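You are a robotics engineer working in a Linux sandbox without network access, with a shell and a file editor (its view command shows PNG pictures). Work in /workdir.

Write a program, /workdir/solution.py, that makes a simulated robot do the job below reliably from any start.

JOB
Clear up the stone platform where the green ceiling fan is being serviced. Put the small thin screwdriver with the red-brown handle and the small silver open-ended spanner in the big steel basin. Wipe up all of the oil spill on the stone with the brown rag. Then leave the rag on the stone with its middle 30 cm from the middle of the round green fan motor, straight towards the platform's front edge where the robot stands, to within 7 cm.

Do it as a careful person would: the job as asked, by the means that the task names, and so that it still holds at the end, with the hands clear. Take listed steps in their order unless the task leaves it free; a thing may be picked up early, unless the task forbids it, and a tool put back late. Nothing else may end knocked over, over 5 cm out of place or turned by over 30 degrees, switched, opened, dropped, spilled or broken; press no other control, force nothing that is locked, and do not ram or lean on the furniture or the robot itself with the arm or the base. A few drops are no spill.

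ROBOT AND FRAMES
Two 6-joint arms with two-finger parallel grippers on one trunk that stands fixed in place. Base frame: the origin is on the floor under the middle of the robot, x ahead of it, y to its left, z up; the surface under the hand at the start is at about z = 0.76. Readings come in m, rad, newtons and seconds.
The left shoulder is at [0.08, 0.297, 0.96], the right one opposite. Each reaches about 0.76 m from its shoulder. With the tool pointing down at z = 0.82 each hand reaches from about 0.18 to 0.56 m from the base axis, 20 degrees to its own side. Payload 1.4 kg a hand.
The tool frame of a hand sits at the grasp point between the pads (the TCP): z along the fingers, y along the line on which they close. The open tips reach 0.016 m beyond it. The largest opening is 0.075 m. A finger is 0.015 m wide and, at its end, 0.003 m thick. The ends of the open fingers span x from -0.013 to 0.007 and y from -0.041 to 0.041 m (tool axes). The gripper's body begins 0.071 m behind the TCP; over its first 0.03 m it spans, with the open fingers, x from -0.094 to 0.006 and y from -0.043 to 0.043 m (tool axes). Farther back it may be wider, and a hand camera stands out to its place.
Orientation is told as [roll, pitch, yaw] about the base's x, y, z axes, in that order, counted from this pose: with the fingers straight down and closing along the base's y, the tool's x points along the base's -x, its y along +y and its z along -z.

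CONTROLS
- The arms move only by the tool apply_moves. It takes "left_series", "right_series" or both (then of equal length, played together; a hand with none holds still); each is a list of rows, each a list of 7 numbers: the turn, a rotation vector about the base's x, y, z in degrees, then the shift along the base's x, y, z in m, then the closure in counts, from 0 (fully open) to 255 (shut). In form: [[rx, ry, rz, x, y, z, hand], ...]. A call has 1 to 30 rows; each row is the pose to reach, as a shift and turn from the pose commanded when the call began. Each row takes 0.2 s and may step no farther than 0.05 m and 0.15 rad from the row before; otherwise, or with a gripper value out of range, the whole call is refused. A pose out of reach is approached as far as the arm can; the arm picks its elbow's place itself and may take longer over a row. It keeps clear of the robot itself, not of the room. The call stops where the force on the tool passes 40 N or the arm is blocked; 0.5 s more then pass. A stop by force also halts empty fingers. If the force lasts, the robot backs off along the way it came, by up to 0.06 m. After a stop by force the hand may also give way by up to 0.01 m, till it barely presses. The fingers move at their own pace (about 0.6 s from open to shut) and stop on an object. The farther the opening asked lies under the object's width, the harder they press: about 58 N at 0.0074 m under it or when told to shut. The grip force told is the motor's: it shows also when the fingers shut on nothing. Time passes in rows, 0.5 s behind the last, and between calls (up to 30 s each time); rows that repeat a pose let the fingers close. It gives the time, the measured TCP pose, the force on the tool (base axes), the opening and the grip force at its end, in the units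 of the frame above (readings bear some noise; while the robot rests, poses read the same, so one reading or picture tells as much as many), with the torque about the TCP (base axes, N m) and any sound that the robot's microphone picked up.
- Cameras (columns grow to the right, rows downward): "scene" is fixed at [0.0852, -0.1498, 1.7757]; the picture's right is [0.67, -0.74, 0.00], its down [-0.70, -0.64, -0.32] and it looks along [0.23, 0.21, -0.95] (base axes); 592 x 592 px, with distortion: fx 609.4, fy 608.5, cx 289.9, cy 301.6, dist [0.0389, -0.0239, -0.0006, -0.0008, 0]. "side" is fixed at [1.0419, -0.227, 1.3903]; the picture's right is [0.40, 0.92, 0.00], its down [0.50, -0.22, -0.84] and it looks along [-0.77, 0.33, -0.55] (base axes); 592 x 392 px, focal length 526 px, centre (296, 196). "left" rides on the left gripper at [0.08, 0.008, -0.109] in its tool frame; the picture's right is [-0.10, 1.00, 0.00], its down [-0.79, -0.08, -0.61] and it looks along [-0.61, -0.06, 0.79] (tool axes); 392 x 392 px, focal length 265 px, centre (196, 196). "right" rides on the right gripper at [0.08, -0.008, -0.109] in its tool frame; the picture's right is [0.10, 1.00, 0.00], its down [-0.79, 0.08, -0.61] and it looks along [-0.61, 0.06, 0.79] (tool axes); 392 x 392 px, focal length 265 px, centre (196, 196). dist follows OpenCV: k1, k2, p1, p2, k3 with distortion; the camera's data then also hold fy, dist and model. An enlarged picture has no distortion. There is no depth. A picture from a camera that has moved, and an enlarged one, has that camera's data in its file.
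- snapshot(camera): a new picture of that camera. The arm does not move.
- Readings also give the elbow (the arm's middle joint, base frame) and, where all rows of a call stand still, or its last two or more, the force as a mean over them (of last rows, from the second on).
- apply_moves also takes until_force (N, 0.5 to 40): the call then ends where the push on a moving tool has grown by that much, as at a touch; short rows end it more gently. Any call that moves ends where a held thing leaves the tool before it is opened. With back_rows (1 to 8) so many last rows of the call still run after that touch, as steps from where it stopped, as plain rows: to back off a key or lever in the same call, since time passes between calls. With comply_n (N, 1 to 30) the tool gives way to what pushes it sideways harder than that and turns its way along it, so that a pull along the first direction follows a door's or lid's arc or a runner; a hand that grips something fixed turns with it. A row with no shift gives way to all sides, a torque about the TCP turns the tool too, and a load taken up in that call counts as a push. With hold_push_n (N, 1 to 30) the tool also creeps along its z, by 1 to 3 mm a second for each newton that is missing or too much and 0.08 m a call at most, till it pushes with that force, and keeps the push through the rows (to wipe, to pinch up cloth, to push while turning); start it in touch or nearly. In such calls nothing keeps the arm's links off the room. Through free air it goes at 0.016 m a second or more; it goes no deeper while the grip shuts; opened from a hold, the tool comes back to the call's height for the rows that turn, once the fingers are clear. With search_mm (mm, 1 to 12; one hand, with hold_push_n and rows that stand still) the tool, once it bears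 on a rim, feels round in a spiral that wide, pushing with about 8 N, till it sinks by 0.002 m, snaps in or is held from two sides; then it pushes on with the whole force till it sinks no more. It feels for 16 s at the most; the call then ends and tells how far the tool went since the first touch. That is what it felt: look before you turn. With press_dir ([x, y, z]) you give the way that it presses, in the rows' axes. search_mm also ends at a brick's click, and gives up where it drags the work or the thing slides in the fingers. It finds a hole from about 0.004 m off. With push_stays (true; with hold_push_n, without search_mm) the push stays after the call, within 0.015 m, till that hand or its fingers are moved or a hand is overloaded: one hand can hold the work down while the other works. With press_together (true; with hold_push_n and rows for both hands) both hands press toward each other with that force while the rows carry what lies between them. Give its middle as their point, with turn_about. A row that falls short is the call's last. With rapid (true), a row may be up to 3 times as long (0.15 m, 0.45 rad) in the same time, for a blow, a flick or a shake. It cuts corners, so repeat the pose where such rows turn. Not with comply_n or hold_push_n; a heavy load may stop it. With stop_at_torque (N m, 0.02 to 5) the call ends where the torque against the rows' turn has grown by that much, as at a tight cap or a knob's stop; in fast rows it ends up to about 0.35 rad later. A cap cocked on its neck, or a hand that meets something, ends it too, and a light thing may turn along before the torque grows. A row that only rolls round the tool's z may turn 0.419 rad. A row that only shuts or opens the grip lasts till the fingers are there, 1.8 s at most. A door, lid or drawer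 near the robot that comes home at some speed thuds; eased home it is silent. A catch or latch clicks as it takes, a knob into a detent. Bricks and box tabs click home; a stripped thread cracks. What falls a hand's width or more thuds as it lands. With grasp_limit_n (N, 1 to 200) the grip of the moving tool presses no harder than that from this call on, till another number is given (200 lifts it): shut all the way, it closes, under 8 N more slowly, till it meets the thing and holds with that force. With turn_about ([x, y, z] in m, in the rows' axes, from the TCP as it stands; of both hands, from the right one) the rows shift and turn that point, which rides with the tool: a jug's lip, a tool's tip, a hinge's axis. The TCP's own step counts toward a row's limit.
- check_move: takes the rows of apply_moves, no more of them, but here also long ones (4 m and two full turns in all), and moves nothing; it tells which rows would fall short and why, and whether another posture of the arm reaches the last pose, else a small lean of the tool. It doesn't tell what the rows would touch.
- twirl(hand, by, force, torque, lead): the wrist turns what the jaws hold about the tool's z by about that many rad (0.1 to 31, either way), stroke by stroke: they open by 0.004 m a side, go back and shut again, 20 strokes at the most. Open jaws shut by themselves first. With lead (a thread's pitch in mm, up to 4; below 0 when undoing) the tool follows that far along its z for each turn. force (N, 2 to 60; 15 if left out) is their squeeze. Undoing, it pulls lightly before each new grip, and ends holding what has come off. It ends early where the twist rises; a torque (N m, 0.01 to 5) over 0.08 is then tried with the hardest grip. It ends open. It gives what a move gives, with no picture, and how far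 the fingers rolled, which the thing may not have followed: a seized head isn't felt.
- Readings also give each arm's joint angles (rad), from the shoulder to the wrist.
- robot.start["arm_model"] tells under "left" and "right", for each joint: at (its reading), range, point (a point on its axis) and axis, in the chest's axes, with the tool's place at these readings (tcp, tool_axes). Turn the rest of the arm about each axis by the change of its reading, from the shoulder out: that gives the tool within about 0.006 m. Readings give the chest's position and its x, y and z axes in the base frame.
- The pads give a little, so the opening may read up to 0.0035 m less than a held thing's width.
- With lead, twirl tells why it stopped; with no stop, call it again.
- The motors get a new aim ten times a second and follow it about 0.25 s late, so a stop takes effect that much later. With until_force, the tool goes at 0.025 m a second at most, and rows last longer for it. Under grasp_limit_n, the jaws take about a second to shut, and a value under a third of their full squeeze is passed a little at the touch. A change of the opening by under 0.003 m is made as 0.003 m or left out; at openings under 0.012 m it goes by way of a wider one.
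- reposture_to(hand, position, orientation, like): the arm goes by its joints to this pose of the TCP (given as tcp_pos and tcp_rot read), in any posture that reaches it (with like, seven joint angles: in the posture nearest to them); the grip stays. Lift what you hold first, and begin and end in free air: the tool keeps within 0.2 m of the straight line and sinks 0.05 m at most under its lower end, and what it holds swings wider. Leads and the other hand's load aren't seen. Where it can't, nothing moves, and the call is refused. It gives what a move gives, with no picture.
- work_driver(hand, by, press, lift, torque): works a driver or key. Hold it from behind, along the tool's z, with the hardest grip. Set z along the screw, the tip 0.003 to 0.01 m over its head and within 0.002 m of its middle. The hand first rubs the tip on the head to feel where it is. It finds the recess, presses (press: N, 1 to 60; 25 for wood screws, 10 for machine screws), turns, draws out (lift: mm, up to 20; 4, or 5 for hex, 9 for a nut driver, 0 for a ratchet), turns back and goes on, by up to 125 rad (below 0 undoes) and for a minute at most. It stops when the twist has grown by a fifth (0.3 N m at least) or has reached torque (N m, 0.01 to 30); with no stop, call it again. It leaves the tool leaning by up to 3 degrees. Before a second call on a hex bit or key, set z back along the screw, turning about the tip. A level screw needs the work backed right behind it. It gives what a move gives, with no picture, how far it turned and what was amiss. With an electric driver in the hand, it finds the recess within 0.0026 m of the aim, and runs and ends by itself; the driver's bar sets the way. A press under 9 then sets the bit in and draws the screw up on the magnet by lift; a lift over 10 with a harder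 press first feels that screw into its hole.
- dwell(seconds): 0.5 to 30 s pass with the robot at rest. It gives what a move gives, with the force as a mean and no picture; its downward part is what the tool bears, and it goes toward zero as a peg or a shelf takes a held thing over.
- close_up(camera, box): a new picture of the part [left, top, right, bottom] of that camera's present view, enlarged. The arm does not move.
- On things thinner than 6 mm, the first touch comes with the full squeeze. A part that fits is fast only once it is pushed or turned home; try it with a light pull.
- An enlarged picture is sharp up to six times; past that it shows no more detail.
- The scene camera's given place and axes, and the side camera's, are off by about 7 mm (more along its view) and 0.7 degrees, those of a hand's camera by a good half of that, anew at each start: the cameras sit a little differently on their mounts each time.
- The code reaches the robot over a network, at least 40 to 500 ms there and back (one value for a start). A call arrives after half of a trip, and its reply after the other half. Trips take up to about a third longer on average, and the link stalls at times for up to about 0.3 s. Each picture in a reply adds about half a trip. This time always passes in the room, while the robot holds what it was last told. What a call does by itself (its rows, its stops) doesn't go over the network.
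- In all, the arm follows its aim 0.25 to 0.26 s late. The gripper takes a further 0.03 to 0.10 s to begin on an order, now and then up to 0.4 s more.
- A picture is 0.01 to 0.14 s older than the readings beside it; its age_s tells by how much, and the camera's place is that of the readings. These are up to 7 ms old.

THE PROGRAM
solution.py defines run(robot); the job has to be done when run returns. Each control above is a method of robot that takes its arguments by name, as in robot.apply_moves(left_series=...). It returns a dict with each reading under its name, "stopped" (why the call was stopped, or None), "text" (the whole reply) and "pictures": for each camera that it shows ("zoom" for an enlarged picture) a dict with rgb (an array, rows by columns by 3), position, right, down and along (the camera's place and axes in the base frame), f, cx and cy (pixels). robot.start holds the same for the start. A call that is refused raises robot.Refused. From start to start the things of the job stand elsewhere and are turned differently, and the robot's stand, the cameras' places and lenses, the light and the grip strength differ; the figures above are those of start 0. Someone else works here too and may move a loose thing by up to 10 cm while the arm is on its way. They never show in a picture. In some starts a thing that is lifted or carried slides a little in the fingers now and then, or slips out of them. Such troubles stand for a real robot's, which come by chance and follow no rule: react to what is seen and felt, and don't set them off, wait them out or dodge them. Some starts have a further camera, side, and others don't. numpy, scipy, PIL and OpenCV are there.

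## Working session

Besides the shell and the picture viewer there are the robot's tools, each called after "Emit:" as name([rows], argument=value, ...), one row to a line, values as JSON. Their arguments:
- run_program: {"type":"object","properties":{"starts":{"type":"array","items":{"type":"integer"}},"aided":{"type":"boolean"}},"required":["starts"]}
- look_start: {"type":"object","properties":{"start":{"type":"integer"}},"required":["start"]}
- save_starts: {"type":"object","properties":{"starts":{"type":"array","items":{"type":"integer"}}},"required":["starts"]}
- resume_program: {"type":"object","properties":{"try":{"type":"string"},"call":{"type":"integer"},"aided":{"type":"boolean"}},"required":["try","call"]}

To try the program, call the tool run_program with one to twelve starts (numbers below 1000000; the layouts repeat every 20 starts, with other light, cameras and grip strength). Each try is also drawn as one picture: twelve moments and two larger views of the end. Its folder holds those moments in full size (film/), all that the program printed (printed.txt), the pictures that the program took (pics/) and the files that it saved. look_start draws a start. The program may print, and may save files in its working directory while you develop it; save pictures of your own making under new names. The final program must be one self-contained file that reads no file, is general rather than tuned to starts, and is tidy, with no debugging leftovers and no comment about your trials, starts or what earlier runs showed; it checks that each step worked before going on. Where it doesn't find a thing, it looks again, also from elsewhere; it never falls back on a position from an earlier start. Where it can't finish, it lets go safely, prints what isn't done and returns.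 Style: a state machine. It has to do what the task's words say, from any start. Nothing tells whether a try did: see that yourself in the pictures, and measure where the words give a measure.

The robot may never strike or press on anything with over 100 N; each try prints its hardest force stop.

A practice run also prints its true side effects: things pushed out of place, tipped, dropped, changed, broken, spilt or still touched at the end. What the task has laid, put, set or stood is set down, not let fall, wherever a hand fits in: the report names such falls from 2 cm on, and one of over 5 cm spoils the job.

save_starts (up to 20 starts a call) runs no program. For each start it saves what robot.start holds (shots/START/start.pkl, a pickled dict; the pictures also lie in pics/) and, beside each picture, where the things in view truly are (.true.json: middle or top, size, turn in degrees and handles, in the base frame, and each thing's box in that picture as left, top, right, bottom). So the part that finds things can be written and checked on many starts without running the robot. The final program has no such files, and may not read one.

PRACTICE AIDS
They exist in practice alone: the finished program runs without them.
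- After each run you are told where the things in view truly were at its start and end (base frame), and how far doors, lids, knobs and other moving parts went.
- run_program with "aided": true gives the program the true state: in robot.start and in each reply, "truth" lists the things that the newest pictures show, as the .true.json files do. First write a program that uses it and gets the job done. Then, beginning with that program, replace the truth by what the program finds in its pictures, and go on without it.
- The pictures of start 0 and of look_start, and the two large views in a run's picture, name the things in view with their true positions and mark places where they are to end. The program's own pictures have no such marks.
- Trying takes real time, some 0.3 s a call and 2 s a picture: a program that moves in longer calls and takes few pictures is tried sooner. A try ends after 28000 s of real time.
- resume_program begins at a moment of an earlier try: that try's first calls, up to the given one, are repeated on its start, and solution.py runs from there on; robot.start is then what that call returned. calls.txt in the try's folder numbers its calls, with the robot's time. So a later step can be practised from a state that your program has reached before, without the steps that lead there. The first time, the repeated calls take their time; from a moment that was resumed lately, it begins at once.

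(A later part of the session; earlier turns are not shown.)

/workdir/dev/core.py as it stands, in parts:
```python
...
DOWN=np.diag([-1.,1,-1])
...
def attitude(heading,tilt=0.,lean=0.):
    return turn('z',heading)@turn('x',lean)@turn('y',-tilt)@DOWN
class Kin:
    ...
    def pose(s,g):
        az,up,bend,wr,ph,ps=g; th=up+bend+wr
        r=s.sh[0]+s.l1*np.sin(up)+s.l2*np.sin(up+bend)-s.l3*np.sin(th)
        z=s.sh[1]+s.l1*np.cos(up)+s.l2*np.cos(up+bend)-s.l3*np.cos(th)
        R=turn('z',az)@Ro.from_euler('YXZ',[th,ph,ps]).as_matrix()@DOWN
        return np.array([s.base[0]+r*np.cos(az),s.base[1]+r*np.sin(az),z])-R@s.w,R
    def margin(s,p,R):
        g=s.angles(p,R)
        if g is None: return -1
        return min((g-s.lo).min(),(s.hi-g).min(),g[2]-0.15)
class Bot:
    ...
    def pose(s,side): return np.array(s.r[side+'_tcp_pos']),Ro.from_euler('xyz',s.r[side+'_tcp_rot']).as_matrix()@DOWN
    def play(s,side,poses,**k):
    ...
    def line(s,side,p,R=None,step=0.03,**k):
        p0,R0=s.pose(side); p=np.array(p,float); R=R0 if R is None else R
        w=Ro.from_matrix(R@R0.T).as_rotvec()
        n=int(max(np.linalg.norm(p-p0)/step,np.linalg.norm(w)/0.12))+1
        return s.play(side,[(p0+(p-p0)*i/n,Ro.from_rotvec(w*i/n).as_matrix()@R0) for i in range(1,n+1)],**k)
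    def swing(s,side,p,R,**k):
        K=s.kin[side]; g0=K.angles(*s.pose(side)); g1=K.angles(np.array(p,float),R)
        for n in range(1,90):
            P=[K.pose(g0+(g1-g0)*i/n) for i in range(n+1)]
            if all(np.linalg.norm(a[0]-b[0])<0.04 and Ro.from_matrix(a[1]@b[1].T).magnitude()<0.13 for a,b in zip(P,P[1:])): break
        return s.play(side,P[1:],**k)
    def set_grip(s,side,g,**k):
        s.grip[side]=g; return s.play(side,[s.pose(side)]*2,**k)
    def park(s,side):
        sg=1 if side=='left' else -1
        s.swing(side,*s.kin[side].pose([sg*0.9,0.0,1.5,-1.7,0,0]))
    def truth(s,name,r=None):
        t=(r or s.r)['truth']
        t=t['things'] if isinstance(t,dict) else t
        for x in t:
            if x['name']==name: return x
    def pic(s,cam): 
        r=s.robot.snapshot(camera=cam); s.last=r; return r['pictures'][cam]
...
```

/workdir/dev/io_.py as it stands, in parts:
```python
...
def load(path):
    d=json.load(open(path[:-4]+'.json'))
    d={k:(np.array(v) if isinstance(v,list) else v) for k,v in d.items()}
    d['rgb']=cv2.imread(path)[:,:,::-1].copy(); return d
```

View /workdir/dev/v.png

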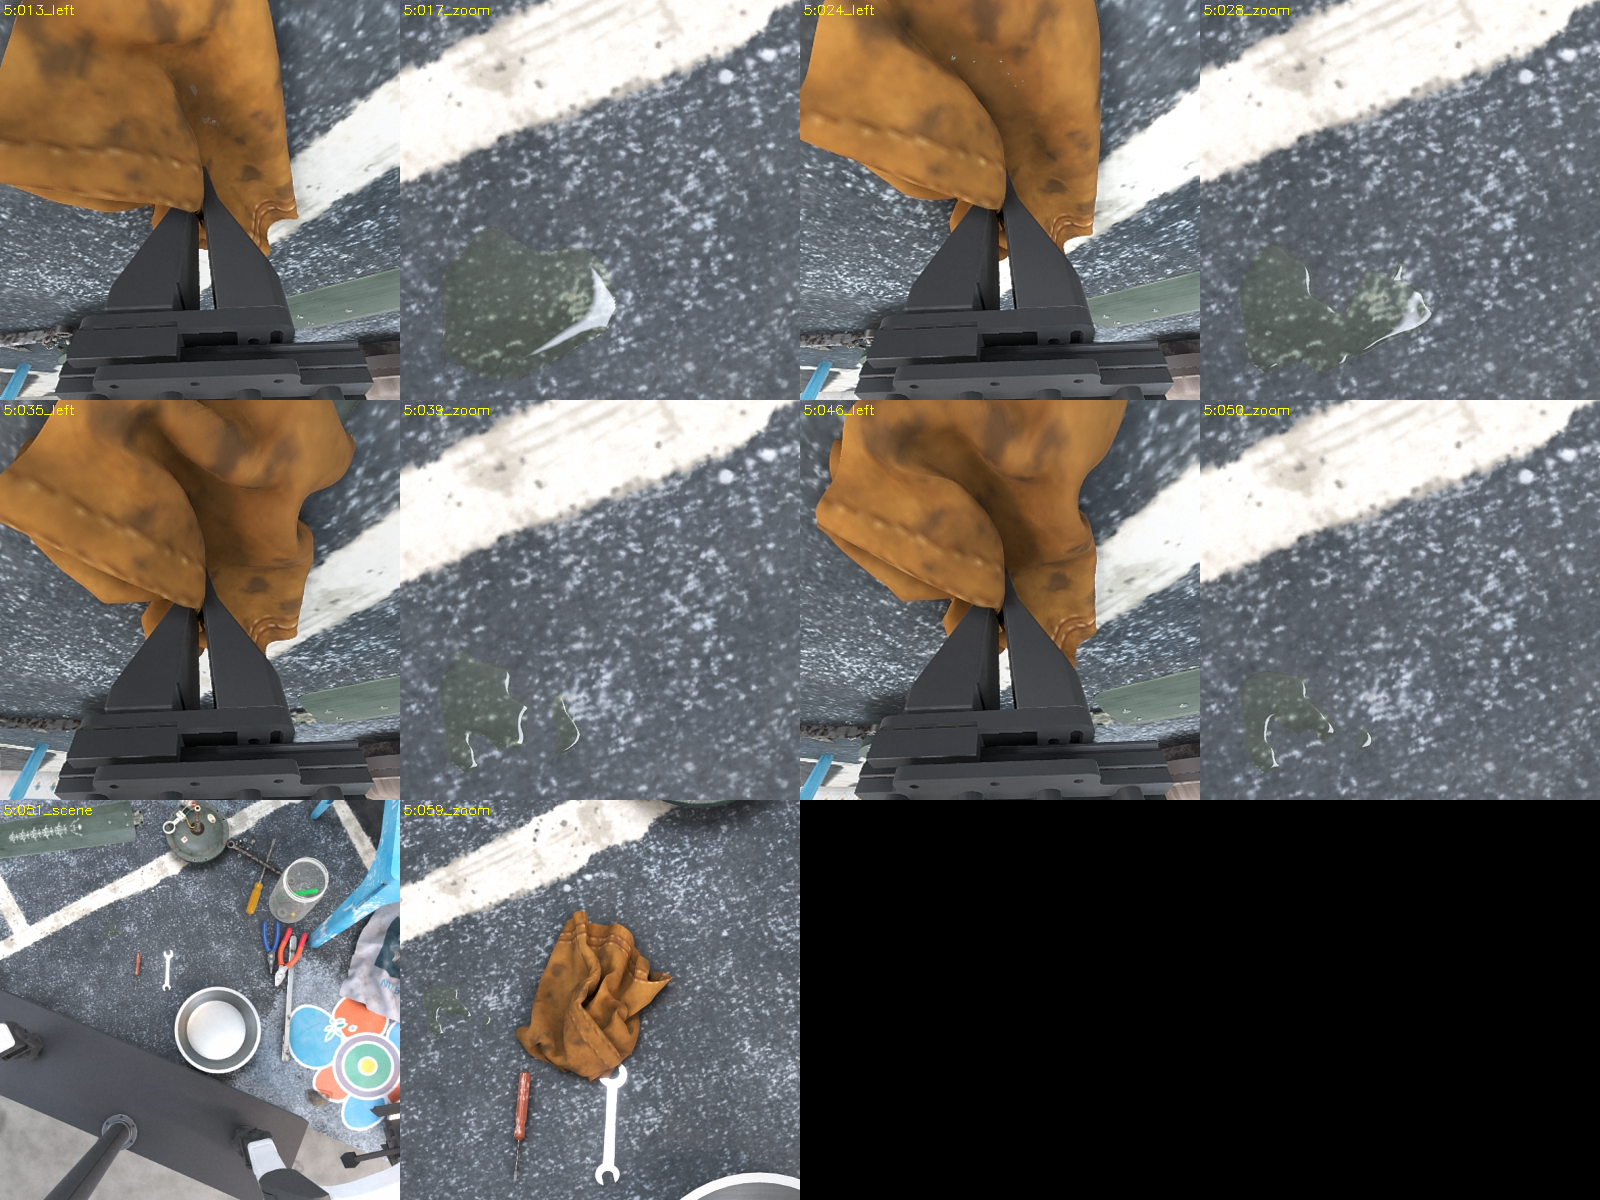

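```bash
cd /workdir; cat > dev/plan.py <<'E'
STONE=0.76
TIP=0.016
def hand_points(opening):
    h=opening/2; pts=[]
    def seg(a,b,n=6): pts.extend(np.linspace(a,b,n))
    for s in (-1,1):
        seg((-0.02,s*(h+0.004),0.0),(-0.094,s*(h+0.012),-0.062))
        seg((0.007,s*(h+0.004),0.0),(0.007,s*(h+0.008),-0.07))
        seg((-0.005,s*(h+0.008),0.0),(-0.03,s*(h+0.04),-0.06))
        seg((-0.094,s*0.045,-0.071),(0.006,s*0.045,-0.071))
    seg((-0.094,-0.045,-0.071),(-0.094,0.045,-0.071))
    seg((0.0,0,-0.115),(0.075,0,-0.115))
    for y in (-0.02,0.02): pts.extend([(0.088,y,-0.102),(0.102,y,-0.12)])
    return np.array(pts)
def basin_gap(pts,basin):
    q=np.c_[np.hypot(*(pts[:,:2]-basin[:2]).T),pts[:,2]-STONE]
    best=np.inf
    for a,b in (((0.08,0),(0.107,0.075)),((0.107,0.075),(0.117,0.075))):
        a,b=np.array(a),np.array(b); t=np.clip((q-a)@(b-a)/((b-a)@(b-a)),0,1)
        best=min(best,np.linalg.norm(q-a-t[:,None]*(b-a),axis=1).min())
    return best
def tips_at(xy,z,R): return np.array([xy[0],xy[1],z])-R@[-0.003,0,TIP]
def plan_pick(K,xy,axis,basin):
    H=hand_points(0.045); best=None
    for heading in (axis,axis+np.pi):
        for tilt in np.radians(np.arange(-24,41,4)):
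            for lean in np.radians([0,-5,5,-10,10,-15,15,-20,20]):
                R=attitude(heading,tilt,lean); p=tips_at(xy,STONE,R); look=p-0.10*R[:,2]
                m=min(K.margin(p-[0,0,0.005],R),K.margin(look,R),K.margin(p+[0,0,0.12]-0.03*R[:,2],R))
                if m<0.05: continue
                gap=min(basin_gap(H@R.T+q,basin) for q in (p,(p+look)/2,look))
                cost=abs(np.degrees(tilt))+4*abs(np.degrees(lean))+40*max(0,0.35-m)+3000*max(0,0.025-gap)
                if best is None or cost<best[0]: best=(cost,heading,tilt,lean,m,gap)
    return best
def plan_stow(K,basin,tilt0,lean0):
    H=hand_points(0.03); best=None
    for heading in np.radians(np.arange(-180,180,15)):
        for tilt in np.radians(np.arange(-24,41,4)):
            for lean in np.radians([0,-8,8,-16,16]):
                R=attitude(heading,tilt,lean); p=tips_at(basin,STONE+0.004,R)
                m=min(K.margin(p-[0,0,0.005],R),K.margin(p+[0,0,0.11],R))
                if m<0.05: continue
                gap=basin_gap(H@R.T+p,basin)
                cost=1.5*abs(np.degrees(tilt-tilt0))+0.5*abs(np.degrees(lean-lean0))+40*max(0,0.35-m)+3000*max(0,0.025-gap)
                if best is None or cost<best[0]: best=(cost,heading,tilt,lean,m,gap)
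    return best
E
cat > dev/t.py <<'E'
from core import *
exec(open('plan.py').read())
import json
f=lambda b: None if b is None else f'c{b[0]:5.1f} h{np.degrees(b[1]):5.0f} t{np.degrees(b[2]):3.0f} l{np.degrees(b[3]):3.0f} m{b[4]:.2f} g{b[5]:.3f}'
for s in range(20):
    d=pickle.load(open(f'../shots/{s}/start.pkl','rb'))
    t={x['name']:x for x in json.load(open(f'../shots/{s}/pics/000_scene.true.json'))['things']}
    basin=np.array(t['steel basin']['centre'])
    for n in ('small screwdriver','small spanner'):
        o=[]
        for side in ('left','right'):
            K=Kin(d,side); b=plan_pick(K,t[n]['centre'],np.radians(t[n]['yaw']),basin)
            if b: c=plan_stow(K,basin,b[2],b[3]); o.append((b[0]+c[0],side,f(b),f(c)))
        print(s,n[6:9],*min(o)[1:],sep=' | ')
E
cd dev; time python3 t.py
```

```text
0 | scr | left | c  0.0 h   86 t  0 l  0 m0.43 g0.135 | c 12.0 h -120 t  8 l  0 m0.37 g0.030
0 | spa | left | c  3.4 h    7 t  0 l  0 m0.26 g0.108 | c 12.0 h -120 t  8 l  0 m0.37 g0.030
1 | scr | left | c 12.0 h  288 t 12 l  0 m0.60 g0.027 | c  0.0 h  -90 t 12 l  0 m0.37 g0.026
1 | spa | left | c  1.8 h  286 t  0 l  0 m0.30 g0.062 | c 17.2 h  -60 t  8 l  0 m0.22 g0.030
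2 | scr | right | c  8.2 h   18 t  0 l  0 m0.15 g0.101 | c 12.0 h  -60 t  8 l  0 m0.58 g0.030
2 | spa | right | c 28.1 h  297 t  0 l  5 m0.15 g0.053 | c 14.5 h  -60 t  8 l  0 m0.58 g0.030
3 | scr | left | c  1.9 h  -47 t  0 l  0 m0.30 g0.083 | c 42.6 h   15 t 12 l -8 m0.07 g0.022
3 | spa | left | c 17.8 h  323 t 16 l  0 m0.30 g0.033 | c 30.6 h   15 t 12 l -8 m0.07 g0.022
4 | scr | right | c 21.1 h   80 t 20 l  0 m0.32 g0.026 | c 12.0 h  -60 t 12 l  0 m0.48 g0.026
4 | spa | left | c 13.9 h  274 t 12 l  0 m0.30 g0.026 | c 24.4 h -120 t 12 l  8 m0.08 g0.022
5 | scr | left | c  0.0 h   18 t  0 l  0 m0.36 g0.121 | c 17.1 h  -60 t  8 l  0 m0.22 g0.030
5 | spa | right | c 18.7 h   21 t 12 l  0 m0.18 g0.030 | c  0.0 h  -60 t 12 l  0 m0.38 g0.026
6 | scr | left | c  3.2 h  103 t  0 l  0 m0.27 g0.213 | c 12.3 h  -45 t  8 l  0 m0.34 g0.030
6 | spa | left | c  6.2 h   50 t  0 l  0 m0.19 g0.043 | c 12.3 h  -45 t  8 l  0 m0.34 g0.030
7 | scr | left | c 24.0 h  -68 t 24 l  0 m0.72 g0.028 | c 18.0 h -105 t 12 l  0 m0.36 g0.026
7 | spa | left | c 30.8 h  283 t 28 l  0 m0.28 g0.052 | c 24.0 h -105 t 12 l  0 m0.36 g0.026
8 | scr | right | c  4.9 h  318 t  0 l  0 m0.23 g0.031 | c 12.0 h  -60 t  8 l  0 m0.58 g0.030
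8 | spa | right | c 34.0 h   88 t -4 l  0 m0.09 g0.018 | c 18.0 h  -60 t  8 l  0 m0.58 g0.030
9 | scr | left | c  0.0 h  298 t  0 l  0 m0.40 g0.173 | c 19.6 h  -45 t 12 l  0 m0.31 g0.026
9 | spa | left | c 24.0 h   -6 t 24 l  0 m0.47 g0.058 | c 19.6 h  -45 t 12 l  0 m0.31 g0.026
10 | scr | left | c  0.0 h  315 t  0 l  0 m0.43 g0.085 | c 12.3 h  -45 t  8 l  0 m0.34 g0.030
10 | spa | left | c 14.3 h  340 t 12 l  0 m0.29 g0.067 | c  0.0 h -105 t 12 l  0 m0.36 g0.026
11 | scr | right | c 12.6 h   38 t 12 l  0 m0.37 g0.025 | c  0.0 h  -75 t 12 l  0 m0.41 g0.026
11 | spa | left | c 17.8 h  333 t 16 l  0 m0.31 g0.107 | c 47.6 h    0 t 20 l-16 m0.31 g0.014
12 | scr | left | c  2.0 h   86 t  0 l  0 m0.30 g0.043 | c 19.6 h  -45 t 12 l  0 m0.31 g0.026
12 | spa | left | c 14.5 h  327 t 12 l  0 m0.29 g0.088 | c  1.6 h  -45 t 12 l  0 m0.31 g0.026
13 | scr | left | c  1.0 h  297 t  0 l  0 m0.33 g0.119 | c 42.6 h -120 t 12 l  8 m0.07 g0.022
13 | spa | left | c 43.2 h   84 t-12 l -5 m0.07 g0.114 | c 58.2 h   15 t 12 l -8 m0.07 g0.022
14 | scr | left | c  0.0 h -129 t  0 l  0 m0.39 g0.056 | c 22.9 h   15 t  8 l -8 m0.35 g0.023
14 | spa | right | c 47.8 h   57 t 12 l -5 m0.11 g0.023 | c  2.5 h  -60 t 12 l  0 m0.47 g0.026
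15 | scr | right | c  4.0 h   61 t  4 l  0 m0.36 g0.036 | c  6.0 h  -60 t  8 l  0 m0.58 g0.030
15 | spa | left | c  8.6 h  334 t  8 l  0 m0.33 g0.081 | c 16.2 h   15 t  8 l -8 m0.22 g0.023
16 | scr | left | c  0.0 h   66 t  0 l  0 m0.43 g0.186 | c 19.6 h  -45 t 12 l  0 m0.31 g0.026
16 | spa | left | c 44.8 h   79 t  0 l-10 m0.23 g0.043 | c 19.8 h   30 t  8 l -8 m0.39 g0.023
17 | scr | left | c 16.0 h  -50 t 16 l  0 m0.51 g0.025 | c  7.6 h  -45 t 12 l  0 m0.31 g0.026
17 | spa | left | c 46.5 h  252 t  0 l 10 m0.19 g0.092 | c 19.8 h -105 t  8 l  8 m0.38 g0.023
18 | scr | right | c  9.0 h  147 t  0 l  0 m0.13 g0.053 | c 12.0 h  -60 t  8 l  0 m0.49 g0.030
18 | spa | right | c 99.3 h   61 t 20 l-10 m0.17 g0.014 | c 17.0 h  -60 t 12 l  0 m0.48 g0.026
19 | scr | left | c  0.0 h -128 t  0 l  0 m0.43 g0.040 | c 12.0 h -120 t  8 l  0 m0.37 g0.030
19 | spa | left | c  6.4 h  346 t  4 l  0 m0.29 g0.108 | c  6.0 h -120 t  8 l  0 m0.37 g0.030
real	0m37.784s
user	0m36.432s
sys	0m0.272s
```

```bash
cd /workdir; cat dev/core.py dev/plan.py > solution.py; cat >> solution.py <<'E'
def run(robot):
    b=Bot(robot); b.show=lambda *a:None
    show=lambda side,k: Bot.show(b,side,k)
    T={n:b.truth(n,robot.start) for n in ('small screwdriver','small spanner','steel basin','brown rag')}
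    basin=np.array(T['steel basin']['centre'])
    b.park('right'); b.park('left')
    def mosaic():
        for u in (0,296):
            for v in (0,296): robot.close_up(camera='scene',box=[u,v,u+296,v+296])
    mosaic()
    for tilt,r in ((10,0.5),(28,0.58)):
        R=attitude(-0.15,np.radians(tilt)); b.swing('left',[0.06+r*np.cos(0.15),0.3-r*np.sin(0.15),1.03],R); b.pic('left')
    b.park('left')
    for n in ('small screwdriver','small spanner'):
        o=[]
        for side in ('left','right'):
            K=b.kin[side]; k=plan_pick(K,T[n]['centre'],np.radians(T[n]['yaw']),basin)
            if k: c=plan_stow(K,basin,k[2],k[3]); o.append((k[0]+c[0],side,k,c))
        _,side,k,c=min(o)
        xy=np.array(T[n]['centre'][:2])
        R=attitude(*k[1:4]); p=tips_at(xy,STONE,R); look=p-0.10*R[:,2]
        b.grip[side]=0
        b.swing(side,p+[0,0,0.14]-0.03*R[:,2],R); b.line(side,look,R); b.pic(side)
        b.grip[side]=120
        b.line(side,p-0.035*R[:,2],R); b.pic(side)
        b.line(side,p+[0,0,0.008],R);b.line(side,p+[0,0,0.008],R)
        b.play(side,[b.pose(side)]*6,hold_push_n=2,press_dir=[0,0,-1])
        print(n,side,np.degrees(k[1:4]).round(),'want',p.round(4)); show(side,'touch')
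        b.set_grip(side,255); show(side,'shut')
        b.line(side,p+[0,0,0.13]-0.03*R[:,2],R); show(side,'up'); b.pic(side)
        R=attitude(*c[1:4]); p=tips_at(basin,STONE+0.004,R)
        b.swing(side,p+[0,0,0.12],R); b.line(side,p+[0,0,0.12],R); b.pic(side)
        b.line(side,p+[0,0,0.02],R);b.line(side,p+[0,0,0.02],R)
        b.play(side,[b.pose(side)]*8,hold_push_n=2,press_dir=[0,0,-1]); print(np.degrees(c[1:4]).round(),'want',p.round(4)); show(side,'down')
        b.set_grip(side,160)
        b.line(side,p+[0,0,0.14],R); b.pic(side)
        b.park(side)
    mosaic()
E
```

```text
(no output)
```

Emit:
run_program(starts=[22,28,31,33,34,36,37,38,39,26], aided=true)

```text
start 22: the program crashed; ended at 8 s after 6 calls; force stops 0; side effects: none; picture: runs/005_start22/film.png
truly, at the start (base frame, m): small spanner middle [0.483, -0.034, 0.762], turned 117.0 degrees; steel basin middle [0.29, -0.18, 0.797], turned -90.0 degrees; small screwdriver middle [0.232, 0.089, 0.765], turned -162.0 degrees; brown rag middle [0.617, 0.0, 0.774], its own corners [[0.55, 0.093, 0.761], [0.546, -0.058, 0.761], [0.664, -0.052, 0.761], [0.697, 0.015, 0.761]], 45% lying open; platform middle top [0.5, 0.2, 0.76], turned -90.0 degrees; pry bar middle [0.458, -0.338, 0.767], turned -162.0 degrees; red pliers handle middle [0.568, -0.303, 0.773], turned to -0.0 degrees (shut 0.0, open 32.0); steel parts dish middle [0.27, -0.77, 0.781], turned -90.0 degrees; red pliers middle [0.56, -0.28, 0.77], turned -179.0 degrees
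truly, at the end (base frame, m): small spanner middle [0.483, -0.034, 0.762], turned 117.0 degrees; steel basin middle [0.29, -0.18, 0.797], turned -90.0 degrees; small screwdriver middle [0.232, 0.089, 0.765], turned -162.0 degrees; brown rag middle [0.617, 0.0, 0.774], its own corners [[0.55, 0.093, 0.761], [0.546, -0.058, 0.761], [0.664, -0.052, 0.761], [0.697, 0.015, 0.761]], 45% lying open; platform middle top [0.5, 0.2, 0.76], turned -90.0 degrees; steel parts dish middle [0.27, -0.77, 0.781], turned -90.0 degrees; pry bar middle [0.458, -0.338, 0.767], turned -162.0 degrees; red pliers handle middle [0.568, -0.303, 0.773], turned to -0.0 degrees (shut 0.0, open 32.0)
truly, parts that move: red pliers handle turns from 0 (shut) to 32 (open) degrees: -0 at the start, -0 to -0 on the way, -0 at the end
Traceback (most recent call last):
  File "solution.py", line 146, in run
    R=attitude(-0.15,np.radians(tilt)); b.swing('left',[0.06+r*np.cos(0.15),0.3-r*np.sin(0.15),1.03],R); b.pic('left')
                                        ~~~~~~~^^^^^^^^^^^^^^^^^^^^^^^^^^^^^^^^^^^^^^^^^^^^^^^^^^^^^^^^
  File "solution.py", line 68, in swing
    P=[K.pose(g0+(g1-g0)*i/n) for i in range(n+1)]
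                  ~~^~~
TypeError: unsupported operand type(s) for -: 'NoneType' and 'float'

start 28: the program crashed; ended at 6 s after 6 calls; force stops 0; side effects: none; picture: runs/005_start28/film.png
truly, at the start (base frame, m): small spanner middle [0.458, -0.131, 0.762], turned -92.0 degrees; steel basin middle [0.29, -0.18, 0.797], turned -90.0 degrees; small screwdriver middle [0.322, 0.042, 0.765], turned 138.0 degrees; brown rag middle [0.617, 0.0, 0.774], its own corners [[0.55, 0.093, 0.761], [0.546, -0.058, 0.761], [0.664, -0.052, 0.761], [0.697, 0.015, 0.761]], 45% lying open; platform middle top [0.5, 0.2, 0.76], turned -90.0 degrees; pry bar middle [0.458, -0.338, 0.767], turned -162.0 degrees; steel parts dish middle [0.27, -0.77, 0.781], turned -90.0 degrees; red pliers handle middle [0.568, -0.303, 0.773], turned to -0.0 degrees (shut 0.0, open 32.0); red pliers middle [0.56, -0.28, 0.77], turned -179.0 degrees
truly, at the end (base frame, m): small spanner middle [0.458, -0.131, 0.762], turned -92.0 degrees; steel basin middle [0.29, -0.18, 0.797], turned -90.0 degrees; small screwdriver middle [0.322, 0.042, 0.765], turned 138.0 degrees; brown rag middle [0.617, 0.0, 0.774], its own corners [[0.55, 0.093, 0.761], [0.546, -0.058, 0.761], [0.664, -0.052, 0.761], [0.697, 0.015, 0.761]], 45% lying open; platform middle top [0.5, 0.2, 0.76], turned -90.0 degrees; steel parts dish middle [0.27, -0.77, 0.781], turned -90.0 degrees; pry bar middle [0.458, -0.338, 0.767], turned -162.0 degrees; red pliers handle middle [0.568, -0.303, 0.773], turned to -0.0 degrees (shut 0.0, open 32.0)
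truly, parts that move: red pliers handle turns from 0 (shut) to 32 (open) degrees: -0 at the start, -0 to -0 on the way, -0 at the end
Traceback (most recent call last):
  File "solution.py", line 146, in run
    R=attitude(-0.15,np.radians(tilt)); b.swing('left',[0.06+r*np.cos(0.15),0.3-r*np.sin(0.15),1.03],R); b.pic('left')
                                        ~~~~~~~^^^^^^^^^^^^^^^^^^^^^^^^^^^^^^^^^^^^^^^^^^^^^^^^^^^^^^^^
  File "solution.py", line 68, in swing
    P=[K.pose(g0+(g1-g0)*i/n) for i in range(n+1)]
                  ~~^~~
TypeError: unsupported operand type(s) for -: 'NoneType' and 'float'

start 31: the program crashed; ended at 8 s after 6 calls; force stops 0; side effects: none; picture: runs/005_start31/film.png
truly, at the start (base frame, m): small spanner middle [0.524, 0.073, 0.762], turned 153.0 degrees; steel basin middle [0.39, -0.18, 0.797], turned -90.0 degrees; small screwdriver middle [0.403, 0.018, 0.765], turned -142.0 degrees; brown rag middle [0.717, 0.0, 0.774], its own corners [[0.65, 0.093, 0.761], [0.646, -0.057, 0.761], [0.764, -0.051, 0.761], [0.797, 0.015, 0.761]], 45% lying open; platform middle top [0.6, 0.2, 0.76], turned -90.0 degrees
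truly, at the end (base frame, m): small spanner middle [0.524, 0.073, 0.762], turned 153.0 degrees; steel basin middle [0.39, -0.18, 0.797], turned -90.0 degrees; small screwdriver middle [0.403, 0.018, 0.765], turned -142.0 degrees; brown rag middle [0.717, 0.0, 0.774], its own corners [[0.65, 0.093, 0.761], [0.646, -0.057, 0.761], [0.764, -0.051, 0.761], [0.797, 0.015, 0.761]], 45% lying open; platform middle top [0.6, 0.2, 0.76], turned -90.0 degrees; steel parts dish middle [0.37, -0.77, 0.781], turned -90.0 degrees; pry bar middle [0.558, -0.337, 0.767], turned -162.0 degrees
Traceback (most recent call last):
  File "solution.py", line 146, in run
    R=attitude(-0.15,np.radians(tilt)); b.swing('left',[0.06+r*np.cos(0.15),0.3-r*np.sin(0.15),1.03],R); b.pic('left')
                                        ~~~~~~~^^^^^^^^^^^^^^^^^^^^^^^^^^^^^^^^^^^^^^^^^^^^^^^^^^^^^^^^
  File "solution.py", line 68, in swing
    P=[K.pose(g0+(g1-g0)*i/n) for i in range(n+1)]
                  ~~^~~
TypeError: unsupported operand type(s) for -: 'NoneType' and 'float'

start 33: the program crashed; ended at 7 s after 6 calls; force stops 0; side effects: none; picture: runs/005_start33/film.png
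truly, at the start (base frame, m): small spanner middle [0.558, 0.103, 0.762], turned 84.0 degrees; steel basin middle [0.39, -0.13, 0.797], turned -90.0 degrees; small screwdriver middle [0.406, 0.206, 0.765], turned 117.0 degrees; brown rag middle [0.717, 0.05, 0.774], its own corners [[0.65, 0.143, 0.761], [0.646, -0.007, 0.761], [0.764, -0.001, 0.761], [0.797, 0.065, 0.761]], 45% lying open; platform middle top [0.6, 0.25, 0.76], turned -90.0 degrees; pry bar middle [0.558, -0.287, 0.767], turned -162.0 degrees; red pliers handle middle [0.668, -0.253, 0.773], turned to -0.0 degrees (shut 0.0, open 32.0); red pliers middle [0.66, -0.23, 0.77], turned -179.0 degrees; blue pliers handle middle [0.686, -0.19, 0.766], turned to 0.0 degrees (shut 0.0, open 32.0); blue pliers middle [0.671, -0.178, 0.766], turned -159.0 degrees; wire connector middle [0.785, -0.205, 0.772], turned -90.0 degrees; old bearing middle [0.781, -0.175, 0.769], turned -90.0 degrees; hex nut middle [0.804, -0.217, 0.767], turned -65.0 degrees; centre punch middle [0.81, -0.185, 0.802], turned 104.0 degrees; steel parts dish middle [0.37, -0.72, 0.781], turned -90.0 degrees; plastic jar middle [0.815, -0.183, 0.85], turned -90.0 degrees
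truly, at the end (base frame, m): small spanner middle [0.558, 0.103, 0.762], turned 84.0 degrees; steel basin middle [0.39, -0.13, 0.797], turned -90.0 degrees; small screwdriver middle [0.406, 0.206, 0.765], turned 117.0 degrees; brown rag middle [0.717, 0.05, 0.774], its own corners [[0.65, 0.143, 0.761], [0.646, -0.007, 0.761], [0.764, -0.001, 0.761], [0.797, 0.065, 0.761]], 45% lying open; platform middle top [0.6, 0.25, 0.76], turned -90.0 degrees; steel parts dish middle [0.37, -0.72, 0.781], turned -90.0 degrees
truly, parts that move: red pliers handle turns from 0 (shut) to 32 (open) degrees: -0 at the start, -0 to -0 on the way, -0 at the end; blue pliers handle turns from 0 (shut) to 32 (open) degrees: 0 at the start, 0 to 0 on the way, 0 at the end
Traceback (most recent call last):
  File "solution.py", line 146, in run
    R=attitude(-0.15,np.radians(tilt)); b.swing('left',[0.06+r*np.cos(0.15),0.3-r*np.sin(0.15),1.03],R); b.pic('left')
                                        ~~~~~~~^^^^^^^^^^^^^^^^^^^^^^^^^^^^^^^^^^^^^^^^^^^^^^^^^^^^^^^^
  File "solution.py", line 68, in swing
    P=[K.pose(g0+(g1-g0)*i/n) for i in range(n+1)]
                  ~~^~~
TypeError: unsupported operand type(s) for -: 'NoneType' and 'float'

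start 34: the program crashed; ended at 8 s after 6 calls; force stops 0; side effects: none; picture: runs/005_start34/film.png
truly, at the start (base frame, m): small spanner middle [0.51, -0.046, 0.762], turned -123.0 degrees; steel basin middle [0.34, -0.13, 0.797], turned -90.0 degrees; small screwdriver middle [0.373, 0.14, 0.765], turned -129.0 degrees; brown rag middle [0.667, 0.05, 0.774], its own corners [[0.6, 0.143, 0.761], [0.596, -0.007, 0.761], [0.714, -0.001, 0.761], [0.747, 0.065, 0.761]], 45% lying open; platform middle top [0.55, 0.25, 0.76], turned -90.0 degrees; pry bar middle [0.508, -0.287, 0.767], turned -162.0 degrees; red pliers handle middle [0.618, -0.253, 0.773], turned to -0.0 degrees (shut 0.0, open 32.0); red pliers middle [0.61, -0.23, 0.77], turned -179.0 degrees; blue pliers handle middle [0.636, -0.19, 0.766], turned to 0.0 degrees (shut 0.0, open 32.0); blue pliers middle [0.621, -0.178, 0.766], turned -159.0 degrees; wire connector middle [0.735, -0.205, 0.772], turned -90.0 degrees; old bearing middle [0.731, -0.175, 0.769], turned -90.0 degrees; hex nut middle [0.754, -0.217, 0.767], turned -65.0 degrees; centre punch middle [0.76, -0.185, 0.802], turned 104.0 degrees; plastic jar middle [0.765, -0.183, 0.85], turned -90.0 degrees; green screwdriver middle [0.774, -0.181, 0.814], turned 103.0 degrees
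truly, at the end (base frame, m): small spanner middle [0.51, -0.046, 0.762], turned -123.0 degrees; steel basin middle [0.34, -0.13, 0.797], turned -90.0 degrees; small screwdriver middle [0.373, 0.14, 0.765], turned -129.0 degrees; brown rag middle [0.667, 0.05, 0.774], its own corners [[0.6, 0.143, 0.761], [0.596, -0.007, 0.761], [0.714, -0.001, 0.761], [0.747, 0.065, 0.761]], 45% lying open; platform middle top [0.55, 0.25, 0.76], turned -90.0 degrees; steel parts dish middle [0.32, -0.72, 0.781], turned -90.0 degrees; pry bar middle [0.508, -0.287, 0.767], turned -162.0 degrees; grease tin middle [0.36, -0.88, 0.776], turned -90.0 degrees
truly, parts that move: red pliers handle turns from 0 (shut) to 32 (open) degrees: -0 at the start, -0 to -0 on the way, -0 at the end; blue pliers handle turns from 0 (shut) to 32 (open) degrees: 0 at the start, 0 to 0 on the way, 0 at the end
Traceback (most recent call last):
  File "solution.py", line 146, in run
    R=attitude(-0.15,np.radians(tilt)); b.swing('left',[0.06+r*np.cos(0.15),0.3-r*np.sin(0.15),1.03],R); b.pic('left')
                                        ~~~~~~~^^^^^^^^^^^^^^^^^^^^^^^^^^^^^^^^^^^^^^^^^^^^^^^^^^^^^^^^
  File "solution.py", line 68, in swing
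    P=[K.pose(g0+(g1-g0)*i/n) for i in range(n+1)]
                  ~~^~~
TypeError: unsupported operand type(s) for -: 'NoneType' and 'float'

start 36: the program crashed; ended at 6 s after 6 calls; force stops 0; side effects: none; picture: runs/005_start36/film.png
truly, at the start (base frame, m): small spanner middle [0.55, 0.093, 0.762], turned -101.0 degrees; steel basin middle [0.39, -0.08, 0.797], turned -90.0 degrees; small screwdriver middle [0.325, 0.303, 0.765], turned 66.0 degrees; brown rag middle [0.717, 0.1, 0.774], its own corners [[0.65, 0.193, 0.761], [0.646, 0.043, 0.761], [0.764, 0.049, 0.761], [0.797, 0.115, 0.761]], 45% lying open; platform middle top [0.6, 0.3, 0.76], turned -90.0 degrees; pry bar middle [0.558, -0.237, 0.767], turned -162.0 degrees; red pliers handle middle [0.668, -0.203, 0.773], turned to -0.0 degrees (shut 0.0, open 32.0); red pliers middle [0.66, -0.18, 0.77], turned -179.0 degrees; blue pliers handle middle [0.686, -0.14, 0.766], turned to 0.0 degrees (shut 0.0, open 32.0); blue pliers middle [0.671, -0.128, 0.766], turned -159.0 degrees; steel parts dish middle [0.37, -0.67, 0.781], turned -90.0 degrees; wire connector middle [0.785, -0.155, 0.772], turned -90.0 degrees; old bearing middle [0.781, -0.125, 0.769], turned -90.0 degrees; hex nut middle [0.804, -0.167, 0.767], turned -65.0 degrees
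truly, at the end (base frame, m): small spanner middle [0.55, 0.093, 0.762], turned -101.0 degrees; steel basin middle [0.39, -0.08, 0.797], turned -90.0 degrees; small screwdriver middle [0.325, 0.303, 0.765], turned 66.0 degrees; brown rag middle [0.717, 0.1, 0.774], its own corners [[0.65, 0.193, 0.761], [0.646, 0.043, 0.761], [0.764, 0.049, 0.761], [0.797, 0.115, 0.761]], 45% lying open; platform middle top [0.6, 0.3, 0.76], turned -90.0 degrees; steel parts dish middle [0.37, -0.67, 0.781], turned -90.0 degrees; grease tin middle [0.41, -0.83, 0.776], turned -90.0 degrees; dusting brush middle [0.29, -0.89, 0.768], turned 82.0 degrees
truly, parts that move: red pliers handle turns from 0 (shut) to 32 (open) degrees: -0 at the start, -0 to -0 on the way, -0 at the end; blue pliers handle turns from 0 (shut) to 32 (open) degrees: 0 at the start, 0 to 0 on the way, 0 at the end
Traceback (most recent call last):
  File "solution.py", line 146, in run
    R=attitude(-0.15,np.radians(tilt)); b.swing('left',[0.06+r*np.cos(0.15),0.3-r*np.sin(0.15),1.03],R); b.pic('left')
                                        ~~~~~~~^^^^^^^^^^^^^^^^^^^^^^^^^^^^^^^^^^^^^^^^^^^^^^^^^^^^^^^^
  File "solution.py", line 68, in swing
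    P=[K.pose(g0+(g1-g0)*i/n) for i in range(n+1)]
                  ~~^~~
TypeError: unsupported operand type(s) for -: 'NoneType' and 'float'

start 37: the program crashed; ended at 7 s after 6 calls; force stops 0; side effects: none; picture: runs/005_start37/film.png
truly, at the start (base frame, m): small spanner middle [0.577, 0.17, 0.762], turned 72.0 degrees; steel basin middle [0.39, -0.08, 0.797], turned -90.0 degrees; small screwdriver middle [0.47, 0.101, 0.765], turned -50.0 degrees; brown rag middle [0.717, 0.1, 0.774], its own corners [[0.65, 0.193, 0.761], [0.646, 0.043, 0.761], [0.764, 0.049, 0.761], [0.797, 0.115, 0.761]], 45% lying open; platform middle top [0.6, 0.3, 0.76], turned -90.0 degrees; pry bar middle [0.558, -0.237, 0.767], turned -162.0 degrees; red pliers handle middle [0.668, -0.203, 0.773], turned to -0.0 degrees (shut 0.0, open 32.0); red pliers middle [0.66, -0.18, 0.77], turned -179.0 degrees; blue pliers handle middle [0.686, -0.14, 0.766], turned to 0.0 degrees (shut 0.0, open 32.0); blue pliers middle [0.671, -0.128, 0.766], turned -159.0 degrees; wire connector middle [0.785, -0.155, 0.772], turned -90.0 degrees; old bearing middle [0.781, -0.125, 0.769], turned -90.0 degrees; hex nut middle [0.804, -0.167, 0.767], turned -65.0 degrees; empty sack middle [0.795, -0.486, 0.775], its own corners [[0.621, -0.368, 0.763], [0.633, -0.616, 0.76], [0.952, -0.645, 0.761], [0.983, -0.388, 0.772]], 72% lying open
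truly, at the end (base frame, m): small spanner middle [0.577, 0.17, 0.762], turned 72.0 degrees; steel basin middle [0.39, -0.08, 0.797], turned -90.0 degrees; small screwdriver middle [0.47, 0.101, 0.765], turned -50.0 degrees; brown rag middle [0.717, 0.1, 0.774], its own corners [[0.65, 0.193, 0.761], [0.646, 0.043, 0.761], [0.764, 0.049, 0.761], [0.797, 0.115, 0.761]], 45% lying open; platform middle top [0.6, 0.3, 0.76], turned -90.0 degrees; steel parts dish middle [0.37, -0.67, 0.781], turned -90.0 degrees; grease tin middle [0.41, -0.83, 0.776], turned -90.0 degrees; dusting brush middle [0.29, -0.89, 0.768], turned 82.0 degrees
truly, parts that move: red pliers handle turns from 0 (shut) to 32 (open) degrees: -0 at the start, -0 to -0 on the way, -0 at the end; blue pliers handle turns from 0 (shut) to 32 (open) degrees: 0 at the start, 0 to 0 on the way, 0 at the end
Traceback (most recent call last):
  File "solution.py", line 146, in run
    R=attitude(-0.15,np.radians(tilt)); b.swing('left',[0.06+r*np.cos(0.15),0.3-r*np.sin(0.15),1.03],R); b.pic('left')
                                        ~~~~~~~^^^^^^^^^^^^^^^^^^^^^^^^^^^^^^^^^^^^^^^^^^^^^^^^^^^^^^^^
  File "solution.py", line 68, in swing
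    P=[K.pose(g0+(g1-g0)*i/n) for i in range(n+1)]
                  ~~^~~
TypeError: unsupported operand type(s) for -: 'NoneType' and 'float'

start 38: the program crashed; ended at 8 s after 6 calls; force stops 0; side effects: none; picture: runs/005_start38/film.png
truly, at the start (base frame, m): small spanner middle [0.57, -0.054, 0.762], turned 61.0 degrees; steel basin middle [0.39, -0.13, 0.797], turned -90.0 degrees; small screwdriver middle [0.309, 0.083, 0.765], turned 147.0 degrees; brown rag middle [0.717, 0.05, 0.774], its own corners [[0.65, 0.143, 0.761], [0.646, -0.007, 0.761], [0.764, -0.001, 0.761], [0.797, 0.065, 0.761]], 45% lying open; platform middle top [0.6, 0.25, 0.76], turned -90.0 degrees; pry bar middle [0.558, -0.287, 0.767], turned -162.0 degrees; red pliers handle middle [0.668, -0.253, 0.773], turned to -0.0 degrees (shut 0.0, open 32.0); red pliers middle [0.66, -0.23, 0.77], turned -179.0 degrees; blue pliers handle middle [0.686, -0.19, 0.766], turned to 0.0 degrees (shut 0.0, open 32.0); blue pliers middle [0.671, -0.178, 0.766], turned -159.0 degrees; wire connector middle [0.785, -0.205, 0.772], turned -90.0 degrees; old bearing middle [0.781, -0.175, 0.769], turned -90.0 degrees; hex nut middle [0.804, -0.217, 0.767], turned -65.0 degrees; centre punch middle [0.81, -0.185, 0.802], turned 104.0 degrees; plastic jar middle [0.815, -0.183, 0.85], turned -90.0 degrees; green screwdriver middle [0.824, -0.181, 0.814], turned 103.0 degrees
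truly, at the end (base frame, m): small spanner middle [0.57, -0.054, 0.762], turned 61.0 degrees; steel basin middle [0.39, -0.13, 0.797], turned -90.0 degrees; small screwdriver middle [0.309, 0.083, 0.765], turned 147.0 degrees; brown rag middle [0.717, 0.05, 0.774], its own corners [[0.65, 0.143, 0.761], [0.646, -0.007, 0.761], [0.764, -0.001, 0.761], [0.797, 0.065, 0.761]], 45% lying open; platform middle top [0.6, 0.25, 0.76], turned -90.0 degrees; steel parts dish middle [0.37, -0.72, 0.781], turned -90.0 degrees; pry bar middle [0.558, -0.287, 0.767], turned -162.0 degrees
truly, parts that move: red pliers handle turns from 0 (shut) to 32 (open) degrees: -0 at the start, -0 to -0 on the way, -0 at the end; blue pliers handle turns from 0 (shut) to 32 (open) degrees: 0 at the start, 0 to 0 on the way, 0 at the end
Traceback (most recent call last):
  File "solution.py", line 146, in run
    R=attitude(-0.15,np.radians(tilt)); b.swing('left',[0.06+r*np.cos(0.15),0.3-r*np.sin(0.15),1.03],R); b.pic('left')
                                        ~~~~~~~^^^^^^^^^^^^^^^^^^^^^^^^^^^^^^^^^^^^^^^^^^^^^^^^^^^^^^^^
  File "solution.py", line 68, in swing
    P=[K.pose(g0+(g1-g0)*i/n) for i in range(n+1)]
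                  ~~^~~
TypeError: unsupported operand type(s) for -: 'NoneType' and 'float'

start 39: the program crashed; ended at 5 s after 6 calls; force stops 0; side effects: none; picture: runs/005_start39/film.png
truly, at the start (base frame, m): small spanner middle [0.439, 0.149, 0.762], turned 166.0 degrees; steel basin middle [0.29, -0.08, 0.797], turned -90.0 degrees; small screwdriver middle [0.216, 0.143, 0.765], turned -128.0 degrees; brown rag middle [0.617, 0.1, 0.774], its own corners [[0.55, 0.193, 0.761], [0.546, 0.043, 0.761], [0.664, 0.049, 0.761], [0.697, 0.115, 0.761]], 45% lying open; platform middle top [0.5, 0.3, 0.76], turned -90.0 degrees; pry bar middle [0.458, -0.237, 0.767], turned -162.0 degrees; red pliers handle middle [0.568, -0.203, 0.773], turned to -0.0 degrees (shut 0.0, open 32.0); red pliers middle [0.56, -0.18, 0.77], turned -179.0 degrees; blue pliers handle middle [0.586, -0.14, 0.766], turned to 0.0 degrees (shut 0.0, open 32.0); blue pliers middle [0.571, -0.128, 0.766], turned -159.0 degrees; wire connector middle [0.685, -0.155, 0.772], turned -90.0 degrees; old bearing middle [0.681, -0.125, 0.769], turned -90.0 degrees; centre punch middle [0.71, -0.135, 0.802], turned 104.0 degrees; plastic jar middle [0.715, -0.133, 0.85], turned -90.0 degrees; empty sack middle [0.695, -0.486, 0.775], its own corners [[0.521, -0.368, 0.763], [0.533, -0.616, 0.76], [0.852, -0.645, 0.761], [0.883, -0.388, 0.772]], 72% lying open; green screwdriver middle [0.724, -0.131, 0.814], turned 103.0 degrees
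truly, at the end (base frame, m): small spanner middle [0.439, 0.149, 0.762], turned 166.0 degrees; steel basin middle [0.29, -0.08, 0.797], turned -90.0 degrees; small screwdriver middle [0.216, 0.143, 0.765], turned -128.0 degrees; brown rag middle [0.617, 0.1, 0.774], its own corners [[0.55, 0.193, 0.761], [0.546, 0.043, 0.761], [0.664, 0.049, 0.761], [0.697, 0.115, 0.761]], 45% lying open; platform middle top [0.5, 0.3, 0.76], turned -90.0 degrees; steel parts dish middle [0.27, -0.67, 0.781], turned -90.0 degrees; grease tin middle [0.31, -0.83, 0.776], turned -90.0 degrees; pry bar middle [0.458, -0.237, 0.767], turned -162.0 degrees; dusting brush middle [0.19, -0.89, 0.768], turned 82.0 degrees
truly, parts that move: red pliers handle turns from 0 (shut) to 32 (open) degrees: -0 at the start, -0 to -0 on the way, -0 at the end; blue pliers handle turns from 0 (shut) to 32 (open) degrees: 0 at the start, 0 to 0 on the way, 0 at the end
Traceback (most recent call last):
  File "solution.py", line 146, in run
    R=attitude(-0.15,np.radians(tilt)); b.swing('left',[0.06+r*np.cos(0.15),0.3-r*np.sin(0.15),1.03],R); b.pic('left')
                                        ~~~~~~~^^^^^^^^^^^^^^^^^^^^^^^^^^^^^^^^^^^^^^^^^^^^^^^^^^^^^^^^
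  File "solution.py", line 68, in swing
    P=[K.pose(g0+(g1-g0)*i/n) for i in range(n+1)]
                  ~~^~~
TypeError: unsupported operand type(s) for -: 'NoneType' and 'float'

start 26: the program crashed; ended at 6 s after 6 calls; force stops 0; side effects: none; picture: runs/005_start26/film.png
truly, at the start (base frame, m): small spanner middle [0.46, 0.159, 0.762], turned -130.0 degrees; steel basin middle [0.39, -0.03, 0.797], turned -90.0 degrees; small screwdriver middle [0.462, 0.389, 0.765], turned 103.0 degrees; brown rag middle [0.717, 0.15, 0.774], its own corners [[0.65, 0.243, 0.761], [0.646, 0.093, 0.761], [0.764, 0.099, 0.761], [0.797, 0.165, 0.761]], 45% lying open; platform middle top [0.6, 0.35, 0.76], turned -90.0 degrees; pry bar middle [0.558, -0.187, 0.767], turned -162.0 degrees; red pliers handle middle [0.668, -0.153, 0.773], turned to -0.0 degrees (shut 0.0, open 32.0); steel parts dish middle [0.37, -0.62, 0.781], turned -90.0 degrees; red pliers middle [0.66, -0.13, 0.77], turned -179.0 degrees; blue pliers handle middle [0.686, -0.09, 0.766], turned to 0.0 degrees (shut 0.0, open 32.0); blue pliers middle [0.671, -0.078, 0.766], turned -159.0 degrees; empty sack middle [0.795, -0.436, 0.775], its own corners [[0.621, -0.318, 0.763], [0.633, -0.566, 0.76], [0.952, -0.595, 0.761], [0.983, -0.338, 0.772]], 72% lying open
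truly, at the end (base frame, m): small spanner middle [0.46, 0.159, 0.762], turned -130.0 degrees; steel basin middle [0.39, -0.03, 0.797], turned -90.0 degrees; small screwdriver middle [0.462, 0.389, 0.765], turned 103.0 degrees; brown rag middle [0.717, 0.15, 0.774], its own corners [[0.65, 0.243, 0.761], [0.646, 0.093, 0.761], [0.764, 0.099, 0.761], [0.797, 0.165, 0.761]], 45% lying open; platform middle top [0.6, 0.35, 0.76], turned -90.0 degrees; steel parts dish middle [0.37, -0.62, 0.781], turned -90.0 degrees; grease tin middle [0.41, -0.78, 0.776], turned -90.0 degrees; dusting brush middle [0.29, -0.84, 0.768], turned 82.0 degrees
truly, parts that move: red pliers handle turns from 0 (shut) to 32 (open) degrees: -0 at the start, -0 to -0 on the way, -0 at the end; blue pliers handle turns from 0 (shut) to 32 (open) degrees: 0 at the start, 0 to 0 on the way, 0 at the end
Traceback (most recent call last):
  File "solution.py", line 146, in run
    R=attitude(-0.15,np.radians(tilt)); b.swing('left',[0.06+r*np.cos(0.15),0.3-r*np.sin(0.15),1.03],R); b.pic('left')
                                        ~~~~~~~^^^^^^^^^^^^^^^^^^^^^^^^^^^^^^^^^^^^^^^^^^^^^^^^^^^^^^^^
  File "solution.py", line 68, in swing
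    P=[K.pose(g0+(g1-g0)*i/n) for i in range(n+1)]
                  ~~^~~
TypeError: unsupported operand type(s) for -: 'NoneType' and 'float'
```

```bash
cd /workdir; cat > dev/mock.py <<'E'
import pickle,json,sys,runpy,numpy as np
from scipy.spatial.transform import Rotation as Ro
from core import Kin,DOWN
class Mock:
    class Refused(Exception): pass
    def __init__(s,n):
        s.start=pickle.load(open(f'/workdir/shots/{n}/start.pkl','rb'))
        s.start['truth']=json.load(open(f'/workdir/shots/{n}/pics/000_scene.true.json'))['things']
        s.r=dict(s.start); s.K={k:Kin(s.start,k) for k in ('left','right')}
    def apply_moves(s,left_series=None,right_series=None,**k):
        r=dict(s.r)
        for side,rows in (('left',left_series),('right',right_series)):
            if not rows: continue
            assert len(rows)<=30
            p0=np.array(r[side+'_tcp_pos']);R0=Ro.from_euler('xyz',r[side+'_tcp_rot']); pp,Rp=p0,R0
            for row in rows:
                p=p0+row[3:6];R=Ro.from_rotvec(np.radians(row[:3]))*R0
                assert np.linalg.norm(p-pp)<=0.05 and (R*Rp.inv()).magnitude()<=0.15
                if s.K[side].margin(p,R.as_matrix()@DOWN)<0: print('  !! out of reach',side,p.round(3))
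                pp,Rp=p,R
            r[side+'_tcp_pos']=list(p.round(4));r[side+'_tcp_rot']=list(R.as_euler('xyz').round(3))
        s.r=r; return r
    def snapshot(s,camera): return s.start
    def close_up(s,camera,box): return {'pictures':{'zoom':s.start['pictures'][camera]}}
if __name__=='__main__':
    import io,contextlib
    for n in map(int,sys.argv[1:]):
        f=io.StringIO()
        with contextlib.redirect_stdout(f): runpy.run_path('/workdir/solution.py')['run'](Mock(n))
        print(n,[l for l in f.getvalue().split('\n') if '!!' in l])
E
python3 - <<'E'
s=open('solution.py').read()
s=s.replace("""    for tilt,r in ((10,0.5),(28,0.58)):
        R=attitude(-0.15,np.radians(tilt)); b.swing('left',[0.06+r*np.cos(0.15),0.3-r*np.sin(0.15),1.03],R); b.pic('left')""","""    for tilt,r in ((16,0.5),(32,0.57)):
        R=attitude(-0.15,np.radians(tilt)); b.swing('left',[0.06+r*np.cos(0.15),0.3-r*np.sin(0.15),0.99],R); b.pic('left')""")
s=s.replace("    show=lambda side,k: Bot.show(b,side,k)\n","    log=open('log.txt','w')\n    def print(*a): log.write(' '.join(map(str,a))+'\\n'); log.flush()\n    globals()['print']=print\n    show=lambda side,k: Bot.show(b,side,k)\n")
open('solution.py','w').write(s)
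E
cd dev; sed -i 's/runpy.run_path(.\/workdir\/solution.py.)/runpy.run_path("\/workdir\/solution.py")/' mock.py; python3 mock.py 2 8 11 13 14 16 17 18 19 6
```

```text
Traceback (most recent call last):
  File "/workdir/dev/mock.py", line 29, in <module>
    with contextlib.redirect_stdout(f): runpy.run_path("/workdir/solution.py")['run'](Mock(n))
                                        ~~~~~~~~~~~~~~~~~~~~~~~~~~~~~~~~~~~~~~~~~~~~~^^^^^^^^^
  File "/workdir/solution.py", line 149, in run
    R=attitude(-0.15,np.radians(tilt)); b.swing('left',[0.06+r*np.cos(0.15),0.3-r*np.sin(0.15),0.99],R); b.pic('left')
                                        ~~~~~~~^^^^^^^^^^^^^^^^^^^^^^^^^^^^^^^^^^^^^^^^^^^^^^^^^^^^^^^^
  File "/workdir/solution.py", line 68, in swing
    P=[K.pose(g0+(g1-g0)*i/n) for i in range(n+1)]
                  ~~^~~
TypeError: unsupported operand type(s) for -: 'NoneType' and 'float'
```

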